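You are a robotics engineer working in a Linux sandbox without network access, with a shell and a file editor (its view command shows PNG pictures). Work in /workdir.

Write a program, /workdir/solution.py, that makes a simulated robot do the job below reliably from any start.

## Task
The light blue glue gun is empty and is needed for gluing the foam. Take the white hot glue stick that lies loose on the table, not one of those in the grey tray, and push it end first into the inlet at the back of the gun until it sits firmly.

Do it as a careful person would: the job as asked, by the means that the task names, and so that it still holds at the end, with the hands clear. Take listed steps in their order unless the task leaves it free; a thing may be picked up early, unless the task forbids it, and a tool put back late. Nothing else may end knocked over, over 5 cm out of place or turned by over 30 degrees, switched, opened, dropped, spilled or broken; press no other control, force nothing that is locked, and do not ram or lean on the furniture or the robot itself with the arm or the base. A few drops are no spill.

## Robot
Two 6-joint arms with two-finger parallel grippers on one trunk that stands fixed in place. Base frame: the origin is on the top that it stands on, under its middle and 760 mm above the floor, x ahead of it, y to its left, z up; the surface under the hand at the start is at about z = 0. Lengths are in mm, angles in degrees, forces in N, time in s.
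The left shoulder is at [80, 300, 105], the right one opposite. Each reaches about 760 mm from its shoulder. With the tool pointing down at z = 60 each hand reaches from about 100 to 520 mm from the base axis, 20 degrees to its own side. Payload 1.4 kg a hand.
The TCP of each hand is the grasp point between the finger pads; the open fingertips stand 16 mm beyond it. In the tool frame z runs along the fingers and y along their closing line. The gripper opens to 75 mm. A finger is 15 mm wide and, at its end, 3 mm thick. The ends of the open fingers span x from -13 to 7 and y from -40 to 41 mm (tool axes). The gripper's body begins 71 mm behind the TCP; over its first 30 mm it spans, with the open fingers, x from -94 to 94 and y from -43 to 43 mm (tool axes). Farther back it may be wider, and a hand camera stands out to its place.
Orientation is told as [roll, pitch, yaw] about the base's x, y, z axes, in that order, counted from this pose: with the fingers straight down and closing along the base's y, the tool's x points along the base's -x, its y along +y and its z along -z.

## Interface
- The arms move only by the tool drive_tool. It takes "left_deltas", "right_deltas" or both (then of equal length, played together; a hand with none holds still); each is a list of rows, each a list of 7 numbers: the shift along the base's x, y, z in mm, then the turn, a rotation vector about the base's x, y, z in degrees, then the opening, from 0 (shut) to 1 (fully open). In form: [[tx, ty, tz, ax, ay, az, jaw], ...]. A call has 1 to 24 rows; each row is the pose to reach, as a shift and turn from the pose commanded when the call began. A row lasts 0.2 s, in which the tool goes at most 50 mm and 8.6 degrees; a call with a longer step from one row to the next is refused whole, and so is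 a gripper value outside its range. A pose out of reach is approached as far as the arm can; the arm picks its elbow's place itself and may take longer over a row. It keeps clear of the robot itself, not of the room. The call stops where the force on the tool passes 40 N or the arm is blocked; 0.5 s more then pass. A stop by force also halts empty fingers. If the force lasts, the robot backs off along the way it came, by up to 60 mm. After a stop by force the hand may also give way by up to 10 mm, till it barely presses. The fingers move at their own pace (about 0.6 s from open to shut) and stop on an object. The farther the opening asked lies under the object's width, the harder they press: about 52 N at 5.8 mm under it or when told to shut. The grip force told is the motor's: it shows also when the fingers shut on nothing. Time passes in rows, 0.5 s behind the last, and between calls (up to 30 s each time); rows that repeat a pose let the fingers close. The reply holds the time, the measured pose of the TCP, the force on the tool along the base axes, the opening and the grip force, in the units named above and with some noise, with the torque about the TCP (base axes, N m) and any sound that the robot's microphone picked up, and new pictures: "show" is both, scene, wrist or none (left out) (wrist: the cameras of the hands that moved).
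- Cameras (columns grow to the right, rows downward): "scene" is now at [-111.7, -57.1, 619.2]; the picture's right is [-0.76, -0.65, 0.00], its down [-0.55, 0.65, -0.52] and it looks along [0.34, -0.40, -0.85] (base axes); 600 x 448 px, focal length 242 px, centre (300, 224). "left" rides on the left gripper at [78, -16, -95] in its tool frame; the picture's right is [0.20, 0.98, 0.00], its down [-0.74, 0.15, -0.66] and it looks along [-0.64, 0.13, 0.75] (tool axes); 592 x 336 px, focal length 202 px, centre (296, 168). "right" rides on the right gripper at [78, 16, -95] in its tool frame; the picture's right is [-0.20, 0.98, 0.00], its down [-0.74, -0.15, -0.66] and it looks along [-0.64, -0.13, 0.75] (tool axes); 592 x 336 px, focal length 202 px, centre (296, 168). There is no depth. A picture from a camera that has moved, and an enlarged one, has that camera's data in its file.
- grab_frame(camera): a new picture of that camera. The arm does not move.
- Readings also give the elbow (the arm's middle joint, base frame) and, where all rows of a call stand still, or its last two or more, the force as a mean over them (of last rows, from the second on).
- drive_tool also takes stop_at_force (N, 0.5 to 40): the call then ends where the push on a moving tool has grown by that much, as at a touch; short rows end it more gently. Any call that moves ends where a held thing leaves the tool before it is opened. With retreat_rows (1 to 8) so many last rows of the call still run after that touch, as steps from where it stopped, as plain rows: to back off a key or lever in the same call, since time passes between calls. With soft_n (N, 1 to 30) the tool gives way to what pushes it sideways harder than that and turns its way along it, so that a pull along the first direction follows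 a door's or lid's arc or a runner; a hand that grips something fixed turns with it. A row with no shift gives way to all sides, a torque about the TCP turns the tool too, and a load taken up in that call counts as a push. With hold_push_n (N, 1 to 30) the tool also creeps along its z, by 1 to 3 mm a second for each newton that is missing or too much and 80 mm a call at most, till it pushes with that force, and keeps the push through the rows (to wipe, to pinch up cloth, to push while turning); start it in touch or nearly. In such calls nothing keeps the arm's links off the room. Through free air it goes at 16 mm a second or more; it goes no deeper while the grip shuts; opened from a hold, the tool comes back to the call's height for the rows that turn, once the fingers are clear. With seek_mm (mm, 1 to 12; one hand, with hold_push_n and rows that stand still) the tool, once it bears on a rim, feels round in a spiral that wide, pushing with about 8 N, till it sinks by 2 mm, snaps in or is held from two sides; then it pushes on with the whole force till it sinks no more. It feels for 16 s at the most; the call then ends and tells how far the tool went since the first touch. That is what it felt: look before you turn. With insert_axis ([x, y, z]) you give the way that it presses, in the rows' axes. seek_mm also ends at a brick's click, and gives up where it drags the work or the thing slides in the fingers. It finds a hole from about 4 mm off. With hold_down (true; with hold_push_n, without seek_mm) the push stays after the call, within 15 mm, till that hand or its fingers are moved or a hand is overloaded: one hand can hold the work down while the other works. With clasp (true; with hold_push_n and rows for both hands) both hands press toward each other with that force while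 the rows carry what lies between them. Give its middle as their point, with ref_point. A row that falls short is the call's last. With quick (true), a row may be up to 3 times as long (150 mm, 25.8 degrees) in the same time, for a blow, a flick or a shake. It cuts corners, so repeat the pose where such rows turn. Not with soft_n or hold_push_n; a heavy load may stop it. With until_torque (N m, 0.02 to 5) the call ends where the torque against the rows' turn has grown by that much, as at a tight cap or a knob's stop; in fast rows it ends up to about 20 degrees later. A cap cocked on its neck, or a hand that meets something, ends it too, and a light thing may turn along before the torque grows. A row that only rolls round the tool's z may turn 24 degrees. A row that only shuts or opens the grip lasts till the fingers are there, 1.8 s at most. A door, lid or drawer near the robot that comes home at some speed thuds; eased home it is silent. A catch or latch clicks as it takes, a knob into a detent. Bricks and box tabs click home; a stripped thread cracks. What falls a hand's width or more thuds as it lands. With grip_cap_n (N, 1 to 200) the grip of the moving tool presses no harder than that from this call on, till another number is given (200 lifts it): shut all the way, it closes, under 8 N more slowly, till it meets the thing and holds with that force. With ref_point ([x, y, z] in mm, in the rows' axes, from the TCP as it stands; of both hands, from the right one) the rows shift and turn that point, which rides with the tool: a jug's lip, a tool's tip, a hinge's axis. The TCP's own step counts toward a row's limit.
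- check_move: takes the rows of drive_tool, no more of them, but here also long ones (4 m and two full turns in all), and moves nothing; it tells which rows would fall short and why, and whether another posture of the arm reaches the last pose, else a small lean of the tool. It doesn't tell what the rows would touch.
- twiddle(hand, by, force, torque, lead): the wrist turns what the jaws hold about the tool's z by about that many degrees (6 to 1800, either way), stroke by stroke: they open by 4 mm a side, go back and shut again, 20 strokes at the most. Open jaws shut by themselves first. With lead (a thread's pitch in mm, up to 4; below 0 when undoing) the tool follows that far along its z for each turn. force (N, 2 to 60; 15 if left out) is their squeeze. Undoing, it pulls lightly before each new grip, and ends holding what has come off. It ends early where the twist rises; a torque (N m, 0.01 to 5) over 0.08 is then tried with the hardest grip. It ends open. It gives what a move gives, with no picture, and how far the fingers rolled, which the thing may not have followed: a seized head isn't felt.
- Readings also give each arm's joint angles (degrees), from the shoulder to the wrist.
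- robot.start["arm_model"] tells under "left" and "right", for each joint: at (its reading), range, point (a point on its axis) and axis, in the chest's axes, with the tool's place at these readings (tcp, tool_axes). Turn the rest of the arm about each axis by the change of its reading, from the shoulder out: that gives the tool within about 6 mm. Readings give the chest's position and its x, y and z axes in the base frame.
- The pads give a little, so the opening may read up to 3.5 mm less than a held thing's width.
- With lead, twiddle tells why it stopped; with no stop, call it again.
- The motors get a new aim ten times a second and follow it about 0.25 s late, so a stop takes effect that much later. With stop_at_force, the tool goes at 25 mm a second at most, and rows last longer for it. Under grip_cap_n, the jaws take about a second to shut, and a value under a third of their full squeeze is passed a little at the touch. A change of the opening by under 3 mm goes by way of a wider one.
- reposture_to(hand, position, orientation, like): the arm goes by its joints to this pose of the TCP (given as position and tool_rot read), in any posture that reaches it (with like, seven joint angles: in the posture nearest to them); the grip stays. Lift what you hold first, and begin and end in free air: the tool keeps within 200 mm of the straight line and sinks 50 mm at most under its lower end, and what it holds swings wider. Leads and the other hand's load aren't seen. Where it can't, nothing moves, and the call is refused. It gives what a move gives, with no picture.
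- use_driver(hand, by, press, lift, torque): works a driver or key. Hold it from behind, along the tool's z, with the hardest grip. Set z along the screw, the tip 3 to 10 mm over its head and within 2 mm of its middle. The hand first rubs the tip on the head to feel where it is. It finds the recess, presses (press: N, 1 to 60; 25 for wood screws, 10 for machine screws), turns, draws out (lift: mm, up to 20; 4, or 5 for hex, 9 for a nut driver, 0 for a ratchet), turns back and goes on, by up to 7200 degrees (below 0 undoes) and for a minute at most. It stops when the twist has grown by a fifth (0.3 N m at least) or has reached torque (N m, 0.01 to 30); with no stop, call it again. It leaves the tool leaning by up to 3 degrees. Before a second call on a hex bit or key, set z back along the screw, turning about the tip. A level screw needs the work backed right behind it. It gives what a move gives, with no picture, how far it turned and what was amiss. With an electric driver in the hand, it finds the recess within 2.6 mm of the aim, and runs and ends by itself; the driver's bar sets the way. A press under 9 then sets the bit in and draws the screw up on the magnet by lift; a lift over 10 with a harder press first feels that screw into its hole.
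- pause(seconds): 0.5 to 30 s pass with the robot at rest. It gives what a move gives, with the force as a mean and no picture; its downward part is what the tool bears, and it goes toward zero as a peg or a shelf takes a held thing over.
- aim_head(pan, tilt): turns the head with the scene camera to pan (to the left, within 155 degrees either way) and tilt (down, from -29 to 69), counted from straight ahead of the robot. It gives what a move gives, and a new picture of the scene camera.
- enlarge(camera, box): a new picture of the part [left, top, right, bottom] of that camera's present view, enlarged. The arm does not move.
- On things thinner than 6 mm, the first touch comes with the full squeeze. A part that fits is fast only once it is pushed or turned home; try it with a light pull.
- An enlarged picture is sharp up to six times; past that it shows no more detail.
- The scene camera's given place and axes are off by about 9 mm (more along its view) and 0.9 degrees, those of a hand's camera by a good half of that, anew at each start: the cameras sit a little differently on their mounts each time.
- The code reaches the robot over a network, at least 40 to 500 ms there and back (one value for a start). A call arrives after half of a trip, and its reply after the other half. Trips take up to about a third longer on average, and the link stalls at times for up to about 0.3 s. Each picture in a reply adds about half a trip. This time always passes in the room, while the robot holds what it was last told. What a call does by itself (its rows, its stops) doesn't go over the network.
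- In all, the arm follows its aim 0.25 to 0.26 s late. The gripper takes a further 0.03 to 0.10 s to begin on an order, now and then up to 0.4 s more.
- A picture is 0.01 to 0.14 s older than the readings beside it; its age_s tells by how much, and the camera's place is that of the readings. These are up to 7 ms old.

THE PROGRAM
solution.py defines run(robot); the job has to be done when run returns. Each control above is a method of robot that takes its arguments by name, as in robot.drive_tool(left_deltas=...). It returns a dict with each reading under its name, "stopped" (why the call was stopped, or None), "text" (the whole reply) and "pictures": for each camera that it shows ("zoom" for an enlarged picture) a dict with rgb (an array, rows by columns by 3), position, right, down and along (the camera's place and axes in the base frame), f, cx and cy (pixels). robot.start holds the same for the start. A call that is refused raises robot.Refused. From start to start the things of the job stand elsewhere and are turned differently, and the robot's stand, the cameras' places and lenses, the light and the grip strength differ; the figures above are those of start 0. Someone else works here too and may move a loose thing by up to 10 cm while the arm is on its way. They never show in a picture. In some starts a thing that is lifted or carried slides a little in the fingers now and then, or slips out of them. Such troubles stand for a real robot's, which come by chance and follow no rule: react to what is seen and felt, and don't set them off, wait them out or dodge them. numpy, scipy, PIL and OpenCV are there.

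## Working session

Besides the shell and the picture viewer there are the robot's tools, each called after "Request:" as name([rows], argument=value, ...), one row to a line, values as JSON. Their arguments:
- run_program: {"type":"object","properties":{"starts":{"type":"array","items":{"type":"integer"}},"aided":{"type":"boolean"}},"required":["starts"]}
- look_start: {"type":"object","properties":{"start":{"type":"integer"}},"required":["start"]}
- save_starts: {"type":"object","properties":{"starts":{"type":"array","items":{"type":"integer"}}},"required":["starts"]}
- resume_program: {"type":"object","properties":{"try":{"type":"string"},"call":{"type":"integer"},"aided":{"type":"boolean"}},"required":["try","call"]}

Start 0 reads:
time: 0.0
left_position: [398.6, 297.8, 131.4]
left_tool_rot: [-0.3, -0.3, 0.3]
left_wrist_force: [0.1, -0.2, -0.4]
left_moment: [-0.02, 0.01, 0.0]
left_finger_gap: 75.0
left_finger_force: 0.0
left_joint angles: [0.2, 24.8, 0.0, 72.8, 82.1, 89.7, 0.5]
left_elbow: [192.1, 299.8, 344.0]
right_position: [398.1, -297.4, 131.0]
right_tool_rot: [0.3, 0.0, -0.2]
right_wrist_force: [-0.8, -0.2, 0.1]
right_moment: [0.01, -0.02, -0.01]
right_finger_gap: 75.3
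right_finger_force: 0.0
right_joint angles: [0.2, 24.9, 0.0, 72.8, 82.3, 89.7, 0.5]
right_elbow: [191.1, -298.5, 343.7]
chest position: [-0.0, -0.2, 105.0]
chest axes: [[1.0, 0.0, 0.0], [0.0, 1.0, 0.0], [0.0, 0.0, 1.0]]
head pan, tilt: [-49.8, 58.7]
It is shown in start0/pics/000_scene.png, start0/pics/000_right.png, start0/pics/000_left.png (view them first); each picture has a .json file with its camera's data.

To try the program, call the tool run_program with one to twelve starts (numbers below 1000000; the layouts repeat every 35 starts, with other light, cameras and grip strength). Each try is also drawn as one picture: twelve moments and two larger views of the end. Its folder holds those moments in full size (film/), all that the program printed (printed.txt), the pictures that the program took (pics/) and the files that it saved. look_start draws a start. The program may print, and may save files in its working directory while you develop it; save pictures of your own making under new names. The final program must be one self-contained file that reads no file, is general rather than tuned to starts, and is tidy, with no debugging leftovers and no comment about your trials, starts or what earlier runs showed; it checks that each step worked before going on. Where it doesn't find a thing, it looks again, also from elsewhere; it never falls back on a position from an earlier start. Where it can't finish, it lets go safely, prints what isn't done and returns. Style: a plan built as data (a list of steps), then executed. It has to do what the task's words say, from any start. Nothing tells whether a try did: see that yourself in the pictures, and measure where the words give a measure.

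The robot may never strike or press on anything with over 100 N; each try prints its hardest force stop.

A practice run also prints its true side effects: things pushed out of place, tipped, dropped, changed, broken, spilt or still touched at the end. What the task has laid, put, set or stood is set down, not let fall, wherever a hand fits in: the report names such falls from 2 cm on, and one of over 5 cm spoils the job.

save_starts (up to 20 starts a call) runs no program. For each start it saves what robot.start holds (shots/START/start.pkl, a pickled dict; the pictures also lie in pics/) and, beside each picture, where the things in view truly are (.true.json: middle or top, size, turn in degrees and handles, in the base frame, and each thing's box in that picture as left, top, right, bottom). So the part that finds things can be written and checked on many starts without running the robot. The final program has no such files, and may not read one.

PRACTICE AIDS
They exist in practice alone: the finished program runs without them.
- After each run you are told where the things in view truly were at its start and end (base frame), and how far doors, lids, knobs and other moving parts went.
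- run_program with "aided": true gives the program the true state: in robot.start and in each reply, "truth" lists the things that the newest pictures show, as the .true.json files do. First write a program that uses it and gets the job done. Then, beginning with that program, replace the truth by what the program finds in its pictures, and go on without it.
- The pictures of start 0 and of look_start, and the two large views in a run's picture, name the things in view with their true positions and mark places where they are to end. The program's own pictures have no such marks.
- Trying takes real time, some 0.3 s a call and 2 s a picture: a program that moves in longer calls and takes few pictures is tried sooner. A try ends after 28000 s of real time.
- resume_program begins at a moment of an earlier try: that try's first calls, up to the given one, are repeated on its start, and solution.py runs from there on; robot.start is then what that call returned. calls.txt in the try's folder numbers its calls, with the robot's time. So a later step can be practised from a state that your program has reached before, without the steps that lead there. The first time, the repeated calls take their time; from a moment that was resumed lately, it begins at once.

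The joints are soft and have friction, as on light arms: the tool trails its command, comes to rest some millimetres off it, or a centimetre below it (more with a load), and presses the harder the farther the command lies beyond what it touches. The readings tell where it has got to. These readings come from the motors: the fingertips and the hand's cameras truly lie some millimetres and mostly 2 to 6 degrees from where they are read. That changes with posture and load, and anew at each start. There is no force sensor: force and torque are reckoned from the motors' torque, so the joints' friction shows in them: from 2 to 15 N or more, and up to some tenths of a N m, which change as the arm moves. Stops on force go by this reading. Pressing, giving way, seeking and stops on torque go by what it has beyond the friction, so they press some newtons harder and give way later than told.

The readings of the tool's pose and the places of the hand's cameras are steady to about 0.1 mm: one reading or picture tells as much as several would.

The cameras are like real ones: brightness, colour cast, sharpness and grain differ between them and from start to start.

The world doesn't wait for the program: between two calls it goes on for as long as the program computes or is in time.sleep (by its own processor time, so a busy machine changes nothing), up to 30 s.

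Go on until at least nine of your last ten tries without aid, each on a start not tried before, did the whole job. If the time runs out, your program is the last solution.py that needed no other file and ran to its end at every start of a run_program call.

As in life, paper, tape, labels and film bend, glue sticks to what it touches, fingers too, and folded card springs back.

```bash
cd /workdir; ls -laR . | head -50; cat start0/pics/*.json; nproc; python3 -V; pip list 2>/dev/null
```

```text
.:
total 16
drwxr-xr-x  4 agent agent 4096 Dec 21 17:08 .
drwxr-xr-x 22 root  root  4096 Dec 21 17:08 ..
drwxr-xr-x  2 agent agent 4096 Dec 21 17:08 pics
drwxr-xr-x  3 agent agent 4096 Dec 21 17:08 start0

./pics:
total 8
drwxr-xr-x 2 agent agent 4096 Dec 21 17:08 .
drwxr-xr-x 4 agent agent 4096 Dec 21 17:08 ..

./start0:
total 12
drwxr-xr-x 3 agent agent 4096 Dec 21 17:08 .
drwxr-xr-x 4 agent agent 4096 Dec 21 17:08 ..
drwxr-xr-x 2 agent agent 4096 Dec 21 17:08 pics

./start0/pics:
total 936
drwxr-xr-x 2 agent agent   4096 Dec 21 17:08 .
drwxr-xr-x 3 agent agent   4096 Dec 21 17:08 ..
-rw-r--r-- 1 agent agent    194 Jan  1  1970 000_left.json
-rw-r--r-- 1 agent agent 287700 Jan  1  1970 000_left.png
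-rw-r--r-- 1 agent agent    196 Jan  1  1970 000_right.json
-rw-r--r-- 1 agent agent 254205 Jan  1  1970 000_right.png
-rw-r--r-- 1 agent agent    197 Jan  1  1970 000_scene.json
-rw-r--r-- 1 agent agent 389037 Jan  1  1970 000_scene.png
{"position": [321.3, 280.7, 226.3], "right": [-0.207, 0.9783, -0.0062], "down": [0.734, 0.1595, 0.6602], "along": [0.6468, 0.1321, -0.7511], "f": 201.5, "cx": 296.0, "cy": 168.0, "age_s": 0.028}{"position": [319.9, -281.5, 228.5], "right": [0.2072, 0.9783, 0.0054], "down": [0.7372, -0.1598, 0.6564], "along": [0.6431, -0.132, -0.7543], "f": 201.5, "cx": 296.0, "cy": 168.0, "age_s": 0.057}{"position": [-111.7, -57.1, 619.2], "right": [-0.7636, -0.6457, 0.0], "down": [-0.5518, 0.6526, -0.5192], "along": [0.3352, -0.3965, -0.8546], "f": 242.5, "cx": 300.0, "cy": 224.0, "age_s": 0.047}2
Python 3.13.15
```

View /workdir/start0/pics/000_scene.png

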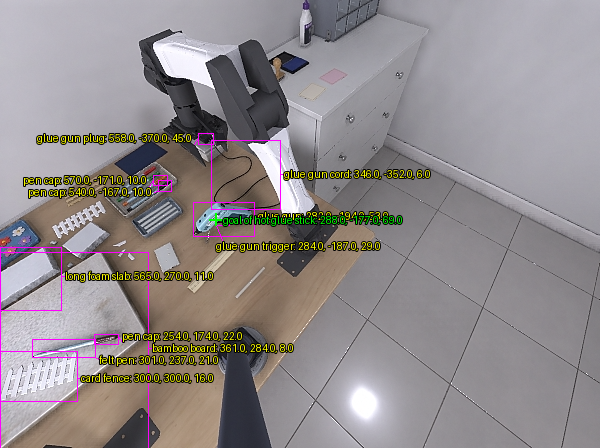

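View /workdir/start0/pics/000_right.png

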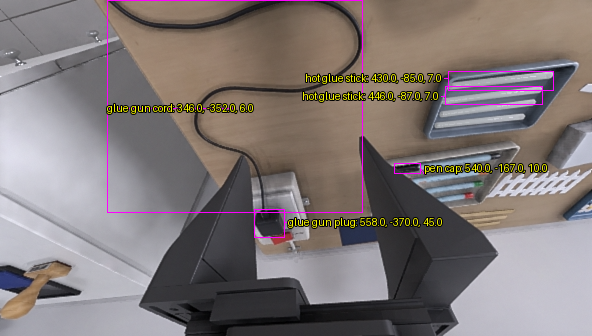

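View /workdir/start0/pics/000_left.png

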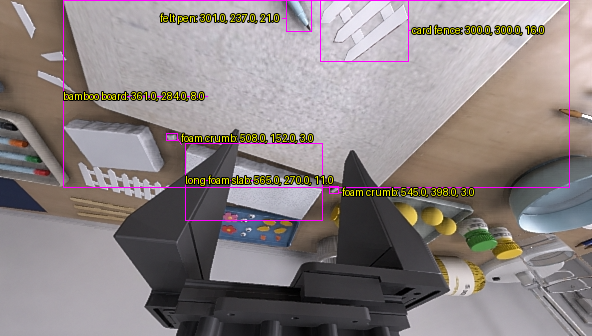

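Request:
save_starts(starts=[0,1,2,3,4,5,6,7,8,9,10,11,12,13,14,15,16,17,18,19])

```text
shots/0: start.pkl, pics/000_scene.true.json, pics/000_right.true.json, pics/000_left.true.json
shots/1: start.pkl, pics/000_scene.true.json, pics/000_right.true.json, pics/000_left.true.json
shots/2: start.pkl, pics/000_scene.true.json, pics/000_right.true.json, pics/000_left.true.json
shots/3: start.pkl, pics/000_scene.true.json, pics/000_right.true.json, pics/000_left.true.json
shots/4: start.pkl, pics/000_scene.true.json, pics/000_right.true.json, pics/000_left.true.json
shots/5: start.pkl, pics/000_scene.true.json, pics/000_right.true.json, pics/000_left.true.json
shots/6: start.pkl, pics/000_scene.true.json, pics/000_right.true.json, pics/000_left.true.json
shots/7: start.pkl, pics/000_scene.true.json, pics/000_right.true.json, pics/000_left.true.json
shots/8: start.pkl, pics/000_scene.true.json, pics/000_right.true.json, pics/000_left.true.json
shots/9: start.pkl, pics/000_scene.true.json, pics/000_right.true.json, pics/000_left.true.json
shots/10: start.pkl, pics/000_scene.true.json, pics/000_right.true.json, pics/000_left.true.json
shots/11: start.pkl, pics/000_scene.true.json, pics/000_right.true.json, pics/000_left.true.json
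shots/12: start.pkl, pics/000_scene.true.json, pics/000_right.true.json, pics/000_left.true.json
shots/13: start.pkl, pics/000_scene.true.json, pics/000_right.true.json, pics/000_left.true.json
shots/14: start.pkl, pics/000_scene.true.json, pics/000_right.true.json, pics/000_left.true.json
shots/15: start.pkl, pics/000_scene.true.json, pics/000_right.true.json, pics/000_left.true.json
shots/16: start.pkl, pics/000_scene.true.json, pics/000_right.true.json, pics/000_left.true.json
shots/17: start.pkl, pics/000_scene.true.json, pics/000_right.true.json, pics/000_left.true.json
shots/18: start.pkl, pics/000_scene.true.json, pics/000_right.true.json, pics/000_left.true.json
shots/19: start.pkl, pics/000_scene.true.json, pics/000_right.true.json, pics/000_left.true.json
```

Request:
look_start(start=1)

```text
time: 0.0
left_position: [398.6, 297.6, 135.6]
left_tool_rot: [-0.3, -0.2, 0.2]
left_wrist_force: [-1.4, -0.2, 0.6]
left_moment: [-0.01, 0.03, -0.01]
left_finger_gap: 75.0
left_finger_force: 0.0
left_joint angles: [0.2, 24.9, 0.0, 71.6, 83.2, 89.7, 0.4]
left_elbow: [190.7, 298.4, 341.2]
right_position: [399.1, -297.3, 131.0]
right_tool_rot: [0.3, -0.3, -0.2]
right_wrist_force: [-0.3, -0.1, -0.5]
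right_moment: [0.0, -0.02, 0.03]
right_finger_gap: 74.7
right_finger_force: 0.0
right_joint angles: [0.3, 24.9, 0.0, 72.8, 82.1, 89.7, 0.4]
right_elbow: [191.1, -297.3, 347.6]
chest position: [-0.0, 0.1, 105.0]
chest axes: [[1.0, 0.0, 0.0], [0.0, 1.0, 0.0], [0.0, 0.0, 1.0]]
head pan, tilt: [-22.7, 60.2]
pictures: runs/002_start1/pics/000_scene.png, runs/002_start1/pics/000_right.png, runs/002_start1/pics/000_left.png
```

```bash
cd /workdir; ls shots/0 shots/0/pics; cat shots/0/pics/000_scene.true.json; echo; python3 -c "
import pickle
d=pickle.load(open('shots/0/start.pkl','rb'))
for k,v in d.items():
    if k!='pictures': print(k,v)
    else:
        for c,p in v.items(): print(c,{a:(b if a!='rgb' else b.shape) for a,b in p.items()})
"
```

```text
shots/0:
pics
start.pkl

shots/0/pics:
000_left.json
000_left.png
000_left.true.json
000_right.json
000_right.png
000_right.true.json
000_scene.json
000_scene.png
000_scene.true.json
{"time_s": 0.0, "things": [{"name": "glue gun inlet", "top": [288.0, -177.0, 69.0], "size": [8.0, 8.0], "yaw": -84.0}, {"name": "bamboo board", "centre": [361.0, 284.0, 8.0], "size": [380.0, 280.0, 16.0], "yaw": -97.0, "tilt": 0, "foot_top_z": [0.0, 16.0], "box": [0, 252, 148, 448]}, {"name": "glue gun cord", "centre": [346.0, -352.0, 6.0], "corners": [[533.0, -370.0, 56.0], [377.0, -231.0, 2.0], [211.0, -354.0, 2.0], [251.0, -438.0, 2.0]], "top_z": 56.0, "box": [211, 140, 280, 209]}, {"name": "card fence", "centre": [300.0, 300.0, 16.0], "size": [136.0, 60.0, 1.0], "yaw": -126.0, "tilt": 0, "foot_top_z": [16.0, 17.0], "box": [0, 351, 77, 401]}, {"name": "felt pen", "centre": [301.0, 237.0, 21.0], "size": [9.0, 9.0, 143.0], "yaw": -37.0, "tilt": 91, "foot_top_z": [16.0, 26.0], "box": [32, 339, 95, 357]}, {"name": "glue gun", "centre": [282.0, -194.0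, 53.0], "size": [181.0, 27.0, 107.0], "yaw": 68.0, "tilt": 0, "foot_top_z": [0.0, 107.0], "box": [193, 202, 254, 236]}, {"name": "glue gun trigger", "centre": [284.0, -187.0, 29.0], "moves": "turns", "axis": [-0.93, 0.37, 0.0], "pivot": [289.0, -176.0, 49.0], "now": -0.0, "shut_open": [0.0, 24.0], "box": [216, 219, 229, 225]}, {"name": "glue gun plug", "centre": [558.0, -370.0, 45.0], "size": [36.0, 54.0, 43.0], "yaw": -90.0, "tilt": 0, "foot_top_z": [23.0, 66.0], "box": [198, 133, 213, 144]}, {"name": "long foam slab", "centre": [565.0, 270.0, 11.0], "size": [200.0, 88.0, 22.0], "yaw": -96.0, "tilt": 0, "foot_top_z": [0.0, 22.0], "box": [0, 247, 61, 310]}, {"name": "foam crumb", "centre": [545.0, 398.0, 3.0], "size": [15.0, 10.0, 6.0], "yaw": -25.0, "tilt": 0, "foot_top_z": [0.0, 6.0]}, {"name": "pen cap", "centre": [254.0, 174.0, 22.0], "size": [11.0, 11.0, 42.0], "yaw": -37.0, "tilt": 90, "foot_top_z": [16.0, 27.0], "box": [94, 334, 118, 344]}, {"name": "foam crumb", "centre": [508.0, 152.0, 3.0], "size": [13.0, 10.0, 6.0], "yaw": -75.0, "tilt": 0, "foot_top_z": [0.0, 6.0]}, {"name": "pen cap", "centre": [540.0, -167.0, 10.0], "size": [11.0, 11.0, 42.0], "yaw": 179.0, "tilt": 89, "foot_top_z": [4.0, 16.0], "box": [158, 180, 171, 191]}, {"name": "pen cap", "centre": [570.0, -171.0, 10.0], "size": [11.0, 11.0, 42.0], "yaw": 180.0, "tilt": 89, "foot_top_z": [4.0, 16.0], "box": [153, 175, 167, 185]}, {"name": "hot glue stick", "centre": [430.0, -85.0, 7.0], "size": [7.0, 7.0, 100.0], "yaw": -5.0, "tilt": 90, "foot_top_z": [3.0, 12.0]}, {"name": "hot glue stick", "centre": [446.0, -87.0, 7.0], "size": [7.0, 7.0, 100.0], "yaw": -4.0, "tilt": 90, "foot_top_z": [3.0, 12.0]}]}
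stopped None
text time: 0.0
left_position: [398.6, 297.8, 131.4]
left_tool_rot: [-0.3, -0.3, 0.3]
left_wrist_force: [0.1, -0.2, -0.4]
left_moment: [-0.02, 0.01, 0.0]
left_finger_gap: 75.0
left_finger_force: 0.0
left_joint angles: [0.2, 24.8, 0.0, 72.8, 82.1, 89.7, 0.5]
left_elbow: [192.1, 299.8, 344.0]
right_position: [398.1, -297.4, 131.0]
right_tool_rot: [0.3, 0.0, -0.2]
right_wrist_force: [-0.8, -0.2, 0.1]
right_moment: [0.01, -0.02, -0.01]
right_finger_gap: 75.3
right_finger_force: 0.0
right_joint angles: [0.2, 24.9, 0.0, 72.8, 82.3, 89.7, 0.5]
right_elbow: [191.1, -298.5, 343.7]
chest position: [-0.0, -0.2, 105.0]
chest axes: [[1.0, 0.0, 0.0], [0.0, 1.0, 0.0], [0.0, 0.0, 1.0]]
head pan, tilt: [-49.8, 58.7]
time 0.0
left_position [398.6, 297.8, 131.4]
left_tool_rot [-0.3, -0.3, 0.3]
left_wrist_force [0.1, -0.2, -0.4]
left_moment [-0.02, 0.01, 0.0]
left_finger_gap 75.0
left_finger_force 0.0
left_joint angles [0.2, 24.8, 0.0, 72.8, 82.1, 89.7, 0.5]
left_elbow [192.1, 299.8, 344.0]
right_position [398.1, -297.4, 131.0]
right_tool_rot [0.3, 0.0, -0.2]
right_wrist_force [-0.8, -0.2, 0.1]
right_moment [0.01, -0.02, -0.01]
right_finger_gap 75.3
right_finger_force 0.0
right_joint angles [0.2, 24.9, 0.0, 72.8, 82.3, 89.7, 0.5]
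right_elbow [191.1, -298.5, 343.7]
chest position [-0.0, -0.2, 105.0]
chest axes [[1.0, 0.0, 0.0], [0.0, 1.0, 0.0], [0.0, 0.0, 1.0]]
head pan, tilt [-49.8, 58.7]
scene {'position': array([-111.7,  -57.1,  619.2]), 'right': array([-0.7636, -0.6457,  0.    ]), 'down': array([-0.5518,  0.6526, -0.5192]), 'along': array([ 0.3352, -0.3965, -0.8546]), 'f': 242.5, 'cx': 300.0, 'cy': 224.0, 'age_s': 0.047, 'rgb': (448, 600, 3)}
right {'position': array([ 319.9, -281.5,  228.5]), 'right': array([0.2072, 0.9783, 0.0054]), 'down': array([ 0.7372, -0.1598,  0.6564]), 'along': array([ 0.6431, -0.132 , -0.7543]), 'f': 201.5, 'cx': 296.0, 'cy': 168.0, 'age_s': 0.057, 'rgb': (336, 592, 3)}
left {'position': array([321.3, 280.7, 226.3]), 'right': array([-0.207 ,  0.9783, -0.0062]), 'down': array([0.734 , 0.1595, 0.6602]), 'along': array([ 0.6468,  0.1321, -0.7511]), 'f': 201.5, 'cx': 296.0, 'cy': 168.0, 'age_s': 0.028, 'rgb': (336, 592, 3)}
arm_model {'left': {'at': [0.18, 24.77, 0.0, 72.79, 82.13, 89.71, 0.47], 'range': [[-148.0, 173.0], [-88.0, 118.0], [0.0, 0.0], [2.0, 175.0], [-88.0, 88.0], [2.0, 178.0], [-118.0, 118.0]], 'point': [[60.0, 300.0, -40.9], [80.0, 299.9, 0.0], [80.0, 299.9, 0.0], [190.6, 299.6, 239.7], [441.4, 298.8, 267.0], [481.3, 298.7, 193.2], [442.0, 298.7, 157.7]], 'axis': [[0.0, 0.0, -1.0], [0.0031, 1.0, 0.0], [0.0, 0.0, 0.0], [0.0031, 1.0, 0.0], [0.0031, 1.0, 0.0], [1.0, -0.0031, 0.0054], [-0.0053, 0.0051, 1.0]], 'slides': [False, False, False, False, False, False, False], 'tcp': [398.7, 297.8, 26.4], 'tool_axes': [[-1.0, -0.0051, -0.0053], [-0.0051, 1.0, -0.0051], [0.0053, -0.0051, -1.0]]}, 'right': {'at': [0.23, 24.87, 0.0, 72.8, 82.3, 89.7, 0.45], 'range': [[-148.0, 173.0], [-88.0, 118.0], [0.0, 0.0], [2.0, 175.0], [-88.0, 88.0], [2.0, 178.0], [-118.0, 118.0]],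 'point': [[60.0, -300.0, -40.9], [80.0, -299.9, 0.0], [80.0, -299.9, 0.0], [191.0, -299.4, 239.5], [441.9, -298.4, 266.3], [481.4, -298.3, 192.3], [441.9, -298.3, 157.0]], 'axis': [[0.0, 0.0, 1.0], [-0.0041, 1.0, 0.0], [0.0, 0.0, 0.0], [-0.0041, 1.0, 0.0], [-0.0041, 1.0, 0.0], [-1.0, -0.0041, -0.0005], [0.0004, 0.0052, -1.0]], 'slides': [False, False, False, False, False, False, False], 'tcp': [398.0, -297.4, 26.0], 'tool_axes': [[-1.0, 0.0038, -0.0004], [0.0038, 1.0, 0.0052], [0.0004, 0.0052, -1.0]]}}
```

View /workdir/runs/002_start1/pics/000_scene.png

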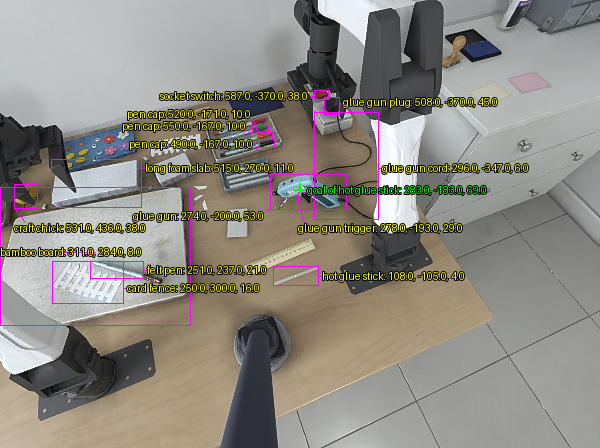

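Request:
save_starts(starts=[20,21,22,23,24,25,26,27,28,29,30,31,32,33,34])

```text
shots/20: start.pkl, pics/000_scene.true.json, pics/000_right.true.json, pics/000_left.true.json
shots/21: start.pkl, pics/000_scene.true.json, pics/000_right.true.json, pics/000_left.true.json
shots/22: start.pkl, pics/000_scene.true.json, pics/000_right.true.json, pics/000_left.true.json
shots/23: start.pkl, pics/000_scene.true.json, pics/000_right.true.json, pics/000_left.true.json
shots/24: start.pkl, pics/000_scene.true.json, pics/000_right.true.json, pics/000_left.true.json
shots/25: start.pkl, pics/000_scene.true.json, pics/000_right.true.json, pics/000_left.true.json
shots/26: start.pkl, pics/000_scene.true.json, pics/000_right.true.json, pics/000_left.true.json
shots/27: start.pkl, pics/000_scene.true.json, pics/000_right.true.json, pics/000_left.true.json
shots/28: start.pkl, pics/000_scene.true.json, pics/000_right.true.json, pics/000_left.true.json
shots/29: start.pkl, pics/000_scene.true.json, pics/000_right.true.json, pics/000_left.true.json
shots/30: start.pkl, pics/000_scene.true.json, pics/000_right.true.json, pics/000_left.true.json
shots/31: start.pkl, pics/000_scene.true.json, pics/000_right.true.json, pics/000_left.true.json
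shots/32: start.pkl, pics/000_scene.true.json, pics/000_right.true.json, pics/000_left.true.json
shots/33: start.pkl, pics/000_scene.true.json, pics/000_right.true.json, pics/000_left.true.json
shots/34: start.pkl, pics/000_scene.true.json, pics/000_right.true.json, pics/000_left.true.json
```

```bash
cd /workdir; cat > survey.py <<'E'
import json,pickle,glob
for s in range(35):
    d=pickle.load(open(f'shots/{s}/start.pkl','rb'))
    things={}
    for c in ['scene','left','right']:
        for t in json.load(open(f'shots/{s}/pics/000_{c}.true.json'))['things']:
            things[(t['name'],tuple(t.get('centre',t.get('top'))))]=t
    print(s,d['head pan, tilt'],d['pictures']['scene']['position'],d['pictures']['scene']['f'],d['left_position'],d['right_position'])
    for k,t in things.items():
        if k[0] in('glue gun','glue gun inlet','hot glue stick'): print('    ',k,t['size'],t['yaw'],t.get('tilt'))
E
python3 survey.py
```

```text
0 [-49.8, 58.7] [-111.7  -57.1  619.2] 242.5 [398.6, 297.8, 131.4] [398.1, -297.4, 131.0]
     ('glue gun inlet', (288.0, -177.0, 69.0)) [8.0, 8.0] -84.0 None
     ('glue gun', (282.0, -194.0, 53.0)) [181.0, 27.0, 107.0] 68.0 0
     ('hot glue stick', (430.0, -85.0, 7.0)) [7.0, 7.0, 100.0] -5.0 90
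     ('hot glue stick', (446.0, -87.0, 7.0)) [7.0, 7.0, 100.0] -4.0 90
1 [-22.7, 60.2] [-92.8 -28.  617.3] 296.8 [398.6, 297.6, 135.6] [399.1, -297.3, 131.0]
     ('hot glue stick', (108.0, -105.0, 4.0)) [7.0, 7.0, 100.0] -75.0 90
     ('glue gun inlet', (283.0, -183.0, 69.0)) [8.0, 8.0] -91.0 None
     ('glue gun', (274.0, -200.0, 53.0)) [181.0, 27.0, 107.0] 62.0 0
2 [-48.5, 47.3] [-101.7  -65.9  635.4] 224.3 [399.1, 297.7, 129.5] [399.9, -297.5, 130.6]
     ('hot glue stick', (439.0, -281.0, 4.0)) [7.0, 7.0, 100.0] -95.0 90
     ('glue gun inlet', (268.0, -179.0, 71.0)) [8.0, 8.0] 75.0 None
     ('glue gun', (280.0, -165.0, 55.0)) [181.0, 27.0, 107.0] -126.0 5
3 [-32.7, 64.6] [-103.8  -36.   611.9] 225.3 [397.8, 297.1, 132.5] [397.2, -297.6, 131.5]
     ('glue gun inlet', (358.0, -104.0, 70.0)) [8.0, 8.0] -71.0 None
     ('glue gun', (355.0, -122.0, 54.0)) [181.0, 27.0, 107.0] 82.0 1
4 [-10.1, 67.1] [-98.  -11.1 609. ] 229.8 [399.0, 297.2, 131.9] [397.9, -297.8, 131.0]
     ('glue gun inlet', (347.0, -174.0, 71.0)) [8.0, 8.0] -81.0 None
     ('glue gun', (342.0, -192.0, 55.0)) [181.0, 27.0, 107.0] 73.0 2
     ('hot glue stick', (430.0, -85.0, 7.0)) [7.0, 7.0, 100.0] -5.0 90
     ('hot glue stick', (446.0, -87.0, 7.0)) [7.0, 7.0, 100.0] -4.0 90
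5 [-34.7, 48.5] [-88.6 -49.5 633.6] 272.5 [398.0, 297.4, 133.5] [396.9, -297.6, 131.9]
     ('hot glue stick', (493.0, -282.0, 4.0)) [7.0, 7.0, 100.0] 125.0 90
     ('glue gun inlet', (299.0, -304.0, 70.0)) [8.0, 8.0] 114.0 None
     ('glue gun', (299.0, -286.0, 55.0)) [181.0, 27.0, 107.0] -89.0 4
     ('hot glue stick', (430.0, -135.0, 7.0)) [7.0, 7.0, 100.0] -5.0 90
     ('hot glue stick', (446.0, -137.0, 7.0)) [7.0, 7.0, 100.0] -4.0 90
     ('hot glue stick', (462.0, -135.0, 7.0)) [7.0, 7.0, 100.0] -3.0 90
     ('hot glue stick', (478.0, -137.0, 7.0)) [7.0, 7.0, 100.0] -5.0 90
6 [-39.2, 60.7] [-104.1  -45.6  616.7] 275.5 [399.6, 297.5, 115.0] [399.2, -297.6, 131.0]
     ('glue gun inlet', (280.0, -97.0, 69.0)) [8.0, 8.0] -69.0 None
     ('glue gun', (279.0, -115.0, 53.0)) [181.0, 27.0, 107.0] 84.0 0
7 [-11.1, 68.8] [-100.6  -11.7  607.2] 258.2 [399.5, 297.2, 109.2] [397.6, -297.5, 131.5]
     ('glue gun inlet', (234.0, -147.0, 69.0)) [8.0, 8.0] -80.0 None
     ('glue gun', (228.0, -165.0, 53.0)) [181.0, 27.0, 107.0] 73.0 0
8 [-38.5, 45.6] [-89.8 -55.9 638.1] 288.2 [399.6, 297.5, 110.5] [397.1, -297.4, 131.3]
     ('hot glue stick', (464.0, -226.0, 4.0)) [7.0, 7.0, 100.0] -96.0 90
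     ('glue gun inlet', (277.0, -165.0, 71.0)) [8.0, 8.0] 89.0 None
     ('glue gun', (286.0, -149.0, 55.0)) [181.0, 27.0, 107.0] -113.0 4
9 [-59.9, 65.3] [-127.   -56.8  611.1] 288.9 [399.1, 297.1, 118.0] [158.6, -539.1, 131.1]
     ('hot glue stick', (200.0, -384.0, 4.0)) [7.0, 7.0, 100.0] -80.0 90
     ('glue gun inlet', (191.0, -193.0, 69.0)) [8.0, 8.0] 26.0 None
10 [-5.1, 40.4] [-65.9  -8.4 646.4] 248.9 [398.5, 296.9, 128.1] [399.4, -297.3, 130.8]
     ('hot glue stick', (477.0, -243.0, 4.0)) [7.0, 7.0, 100.0] -79.0 90
     ('glue gun inlet', (298.0, -174.0, 71.0)) [8.0, 8.0] 92.0 None
     ('glue gun', (306.0, -157.0, 55.0)) [181.0, 27.0, 107.0] -116.0 2
     ('hot glue stick', (430.0, -85.0, 7.0)) [7.0, 7.0, 100.0] -5.0 90
11 [-27.3, 42.9] [-77.9 -42.3 642.4] 264.1 [398.7, 297.2, 132.1] [158.6, -539.9, 131.5]
     ('hot glue stick', (278.0, -444.0, 4.0)) [7.0, 7.0, 100.0] -39.0 90
     ('glue gun inlet', (274.0, -253.0, 70.0)) [8.0, 8.0] 23.0 None
12 [3.4, 54.3] [-79.8   4.7 625.1] 311.3 [397.1, 297.3, 132.7] [399.2, -297.3, 130.8]
     ('glue gun inlet', (305.0, -107.0, 69.0)) [8.0, 8.0] -97.0 None
     ('glue gun', (294.0, -122.0, 53.0)) [181.0, 27.0, 107.0] 55.0 0
13 [-11.8, 63.5] [-93.3 -14.  613.2] 238.0 [398.8, 297.4, 125.7] [398.2, -297.8, 130.9]
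     ('glue gun inlet', (300.0, -208.0, 69.0)) [8.0, 8.0] -143.0 None
     ('glue gun', (282.0, -211.0, 53.0)) [181.0, 27.0, 107.0] 10.0 0
     ('hot glue stick', (430.0, -85.0, 7.0)) [7.0, 7.0, 100.0] -5.0 90
     ('hot glue stick', (446.0, -87.0, 7.0)) [7.0, 7.0, 100.0] -4.0 90
14 [-39.3, 38.2] [-85.5 -60.9 650.1] 272.4 [400.0, 297.6, 116.4] [397.1, -297.2, 131.9]
     ('hot glue stick', (427.0, -345.0, 4.0)) [7.0, 7.0, 100.0] -4.0 90
     ('glue gun inlet', (321.0, -291.0, 70.0)) [8.0, 8.0] 104.0 None
     ('glue gun', (325.0, -273.0, 55.0)) [181.0, 27.0, 107.0] -107.0 4
     ('hot glue stick', (430.0, -85.0, 7.0)) [7.0, 7.0, 100.0] -5.0 90
15 [-26.0, 43.9] [-77.8 -40.1 640.8] 261.3 [398.5, 297.4, 133.1] [398.1, -297.9, 131.1]
     ('hot glue stick', (526.0, -242.0, 4.0)) [7.0, 7.0, 100.0] 16.0 90
     ('glue gun inlet', (335.0, -244.0, 71.0)) [8.0, 8.0] 114.0 None
     ('glue gun', (336.0, -225.0, 55.0)) [181.0, 27.0, 107.0] -94.0 2
     ('hot glue stick', (430.0, -85.0, 7.0)) [7.0, 7.0, 100.0] -5.0 90
16 [-3.0, 52.4] [-77.6  -4.4 627.9] 282.8 [398.7, 297.2, 131.4] [399.7, -297.9, 130.6]
     ('glue gun inlet', (315.0, -240.0, 69.0)) [8.0, 8.0] -90.0 None
     ('glue gun', (307.0, -257.0, 53.0)) [181.0, 27.0, 107.0] 63.0 0
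     ('hot glue stick', (430.0, -135.0, 7.0)) [7.0, 7.0, 100.0] -5.0 90
     ('hot glue stick', (446.0, -137.0, 7.0)) [7.0, 7.0, 100.0] -4.0 90
     ('hot glue stick', (462.0, -135.0, 7.0)) [7.0, 7.0, 100.0] -3.0 90
     ('hot glue stick', (478.0, -137.0, 7.0)) [7.0, 7.0, 100.0] -5.0 90
17 [-33.6, 53.8] [-92.6 -44.8 625.8] 290.8 [398.4, 297.3, 126.0] [396.9, -297.4, 131.4]
     ('glue gun inlet', (346.0, -156.0, 69.0)) [8.0, 8.0] -100.0 None
     ('glue gun', (335.0, -171.0, 53.0)) [181.0, 27.0, 107.0] 53.0 0
     ('hot glue stick', (430.0, -85.0, 7.0)) [7.0, 7.0, 100.0] -5.0 90
     ('hot glue stick', (446.0, -87.0, 7.0)) [7.0, 7.0, 100.0] -4.0 90
18 [-5.9, 57.7] [-84.3  -7.9 620.6] 300.2 [400.1, 297.3, 113.5] [399.2, -297.5, 131.0]
     ('glue gun inlet', (298.0, -179.0, 69.0)) [8.0, 8.0] -89.0 None
     ('glue gun', (290.0, -196.0, 53.0)) [181.0, 27.0, 107.0] 64.0 0
     ('hot glue stick', (430.0, -85.0, 7.0)) [7.0, 7.0, 100.0] -5.0 90
     ('hot glue stick', (446.0, -87.0, 7.0)) [7.0, 7.0, 100.0] -4.0 90
19 [-14.9, 52.5] [-80.3 -21.3 627.7] 268.1 [398.5, 297.7, 130.0] [397.1, -297.3, 131.2]
     ('glue gun inlet', (239.0, -197.0, 69.0)) [8.0, 8.0] -143.0 None
     ('glue gun', (221.0, -200.0, 53.0)) [181.0, 27.0, 107.0] 10.0 0
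     ('hot glue stick', (396.0, -87.0, 7.0)) [7.0, 7.0, 100.0] -4.0 90
20 [-40.6, 59.8] [-104.3  -47.7  617.8] 292.5 [399.1, 297.5, 131.4] [399.6, -297.3, 130.9]
     ('hot glue stick', (318.0, -358.0, 6.0)) [7.0, 7.0, 100.0] -164.0 94
     ('glue gun inlet', (304.0, -167.0, 69.0)) [8.0, 8.0] 28.0 None
     ('glue gun', (323.0, -167.0, 53.0)) [181.0, 27.0, 107.0] -179.0 0
21 [-2.3, 68.8] [-99.5  -2.5 607.2] 256.7 [398.8, 297.3, 131.6] [398.6, -297.4, 131.1]
     ('glue gun inlet', (247.0, -63.0, 69.0)) [8.0, 8.0] -62.0 None
     ('hot glue stick', (430.0, -135.0, 7.0)) [7.0, 7.0, 100.0] -5.0 90
     ('hot glue stick', (446.0, -137.0, 7.0)) [7.0, 7.0, 100.0] -4.0 90
     ('hot glue stick', (462.0, -135.0, 7.0)) [7.0, 7.0, 100.0] -3.0 90
     ('hot glue stick', (478.0, -137.0, 7.0)) [7.0, 7.0, 100.0] -5.0 90
22 [-17.3, 49.1] [-77.7 -25.6 632.7] 263.7 [399.8, 297.6, 108.9] [399.0, -297.2, 130.6]
     ('glue gun inlet', (264.0, -191.0, 70.0)) [8.0, 8.0] 29.0 None
     ('glue gun', (283.0, -191.0, 54.0)) [181.0, 27.0, 107.0] 178.0 3
     ('hot glue stick', (430.0, -85.0, 7.0)) [7.0, 7.0, 100.0] -5.0 90
     ('hot glue stick', (446.0, -87.0, 7.0)) [7.0, 7.0, 100.0] -4.0 90
23 [-23.3, 38.0] [-71.6 -38.2 650.4] 273.0 [399.9, 297.3, 115.6] [396.9, -298.1, 131.7]
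     ('hot glue stick', (348.0, -387.0, 4.0)) [7.0, 7.0, 100.0] -71.0 90
     ('glue gun inlet', (325.0, -197.0, 69.0)) [8.0, 8.0] 30.0 None
     ('glue gun', (343.0, -196.0, 53.0)) [181.0, 27.0, 107.0] -177.0 0
24 [-27.8, 59.3] [-94.5 -34.4 618.3] 310.8 [397.6, 297.0, 131.8] [399.1, -298.1, 130.9]
     ('glue gun inlet', (352.0, -122.0, 69.0)) [8.0, 8.0] -82.0 None
     ('glue gun', (345.0, -140.0, 53.0)) [181.0, 27.0, 107.0] 71.0 0
25 [-51.0, 38.0] [-99.4 -74.9 650.4] 227.8 [396.9, 298.0, 132.0] [399.3, -297.4, 131.0]
     ('hot glue stick', (348.0, -376.0, 5.0)) [7.0, 7.0, 100.0] -127.0 93
     ('glue gun inlet', (342.0, -184.0, 69.0)) [8.0, 8.0] 25.0 None
     ('glue gun', (360.0, -184.0, 53.0)) [181.0, 27.0, 107.0] 178.0 0
26 [-15.4, 57.2] [-86.  -20.4 621.2] 236.7 [398.2, 297.4, 132.8] [158.4, -539.1, 131.4]
     ('hot glue stick', (240.0, -391.0, 3.0)) [7.0, 7.0, 100.0] -178.0 90
     ('glue gun inlet', (227.0, -201.0, 69.0)) [8.0, 8.0] 30.0 None
27 [-2.5, 48.0] [-72.8  -3.8 634.3] 297.8 [398.9, 297.4, 131.7] [398.6, -297.6, 131.0]
     ('hot glue stick', (450.0, -241.0, 4.0)) [7.0, 7.0, 100.0] -73.0 90
     ('glue gun inlet', (304.0, -118.0, 69.0)) [8.0, 8.0] 73.0 None
     ('glue gun', (317.0, -104.0, 53.0)) [181.0, 27.0, 107.0] -134.0 0
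28 [-10.9, 54.0] [-80.8 -15.3 625.5] 247.0 [399.9, 297.2, 118.5] [399.7, -297.5, 130.8]
     ('hot glue stick', (479.0, -211.0, 4.0)) [7.0, 7.0, 100.0] -90.0 90
     ('glue gun inlet', (288.0, -201.0, 69.0)) [8.0, 8.0] 110.0 None
     ('glue gun', (290.0, -183.0, 53.0)) [181.0, 27.0, 107.0] -97.0 0
     ('hot glue stick', (430.0, -85.0, 7.0)) [7.0, 7.0, 100.0] -5.0 90
     ('hot glue stick', (446.0, -87.0, 7.0)) [7.0, 7.0, 100.0] -4.0 90
29 [-13.5, 56.8] [-85.  -18.  621.7] 241.4 [398.4, 297.3, 134.3] [399.5, -297.1, 130.9]
     ('glue gun inlet', (288.0, -170.0, 69.0)) [8.0, 8.0] -95.0 None
     ('glue gun', (278.0, -185.0, 53.0)) [181.0, 27.0, 107.0] 58.0 0
     ('hot glue stick', (396.0, -87.0, 7.0)) [7.0, 7.0, 100.0] -4.0 90
30 [-8.8, 56.9] [-83.8 -11.8 621.6] 296.0 [399.1, 296.8, 120.4] [399.1, -297.8, 130.7]
     ('hot glue stick', (472.0, -252.0, 4.0)) [7.0, 7.0, 100.0] -118.0 90
     ('glue gun inlet', (281.0, -257.0, 69.0)) [8.0, 8.0] 115.0 None
     ('glue gun', (281.0, -239.0, 53.0)) [181.0, 27.0, 107.0] -93.0 0
     ('hot glue stick', (430.0, -85.0, 7.0)) [7.0, 7.0, 100.0] -5.0 90
31 [-30.1, 57.5] [-93.9 -38.2 620.7] 278.6 [398.3, 297.1, 131.7] [398.3, -297.5, 130.9]
     ('glue gun inlet', (252.0, -67.0, 69.0)) [8.0, 8.0] -59.0 None
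     ('hot glue stick', (430.0, -135.0, 7.0)) [7.0, 7.0, 100.0] -5.0 90
     ('hot glue stick', (446.0, -137.0, 7.0)) [7.0, 7.0, 100.0] -4.0 90
     ('hot glue stick', (462.0, -135.0, 7.0)) [7.0, 7.0, 100.0] -3.0 90
     ('hot glue stick', (478.0, -137.0, 7.0)) [7.0, 7.0, 100.0] -5.0 90
32 [-20.6, 51.0] [-81.3 -29.7 629.9] 301.3 [398.1, 297.4, 131.9] [399.0, -297.6, 131.0]
     ('hot glue stick', (407.0, -203.0, 4.0)) [7.0, 7.0, 100.0] -62.0 90
     ('glue gun inlet', (216.0, -218.0, 69.0)) [8.0, 8.0] 118.0 None
     ('glue gun', (216.0, -199.0, 53.0)) [181.0, 27.0, 107.0] -90.0 0
33 [-32.4, 51.7] [-89.6 -44.6 628.7] 278.1 [398.4, 297.6, 135.9] [398.4, -297.6, 131.1]
     ('glue gun inlet', (323.0, -232.0, 69.0)) [8.0, 8.0] -69.0 None
     ('glue gun', (321.0, -251.0, 53.0)) [181.0, 27.0, 107.0] 83.0 0
     ('hot glue stick', (430.0, -135.0, 7.0)) [7.0, 7.0, 100.0] -5.0 90
     ('hot glue stick', (446.0, -137.0, 7.0)) [7.0, 7.0, 100.0] -4.0 90
     ('hot glue stick', (462.0, -135.0, 7.0)) [7.0, 7.0, 100.0] -3.0 90
     ('hot glue stick', (478.0, -137.0, 7.0)) [7.0, 7.0, 100.0] -5.0 90
34 [-35.1, 54.5] [-94.5 -46.  624.8] 286.5 [399.0, 297.0, 120.2] [399.0, -297.5, 131.0]
     ('hot glue stick', (304.0, -374.0, 5.0)) [7.0, 7.0, 100.0] 34.0 92
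     ('glue gun inlet', (250.0, -191.0, 70.0)) [8.0, 8.0] 38.0 None
     ('glue gun', (269.0, -187.0, 55.0)) [181.0, 27.0, 107.0] -168.0 2
```

```bash
cd /workdir; mkdir -p my; cat > sheet.py <<'E'
from PIL import Image,ImageDraw
import sys
for k in range(4):
    im=Image.new('RGB',(1800,1344))
    for i in range(9):
        s=k*9+i
        if s>34: break
        a=Image.open(f'shots/{s}/pics/000_scene.png'); ImageDraw.Draw(a).text((5,5),str(s),fill='red')
        im.paste(a,(600*(i%3),448*(i//3)))
    im.save(f'my/sheet{k}.png')
E
python3 sheet.py
```

```text
(no output)
```

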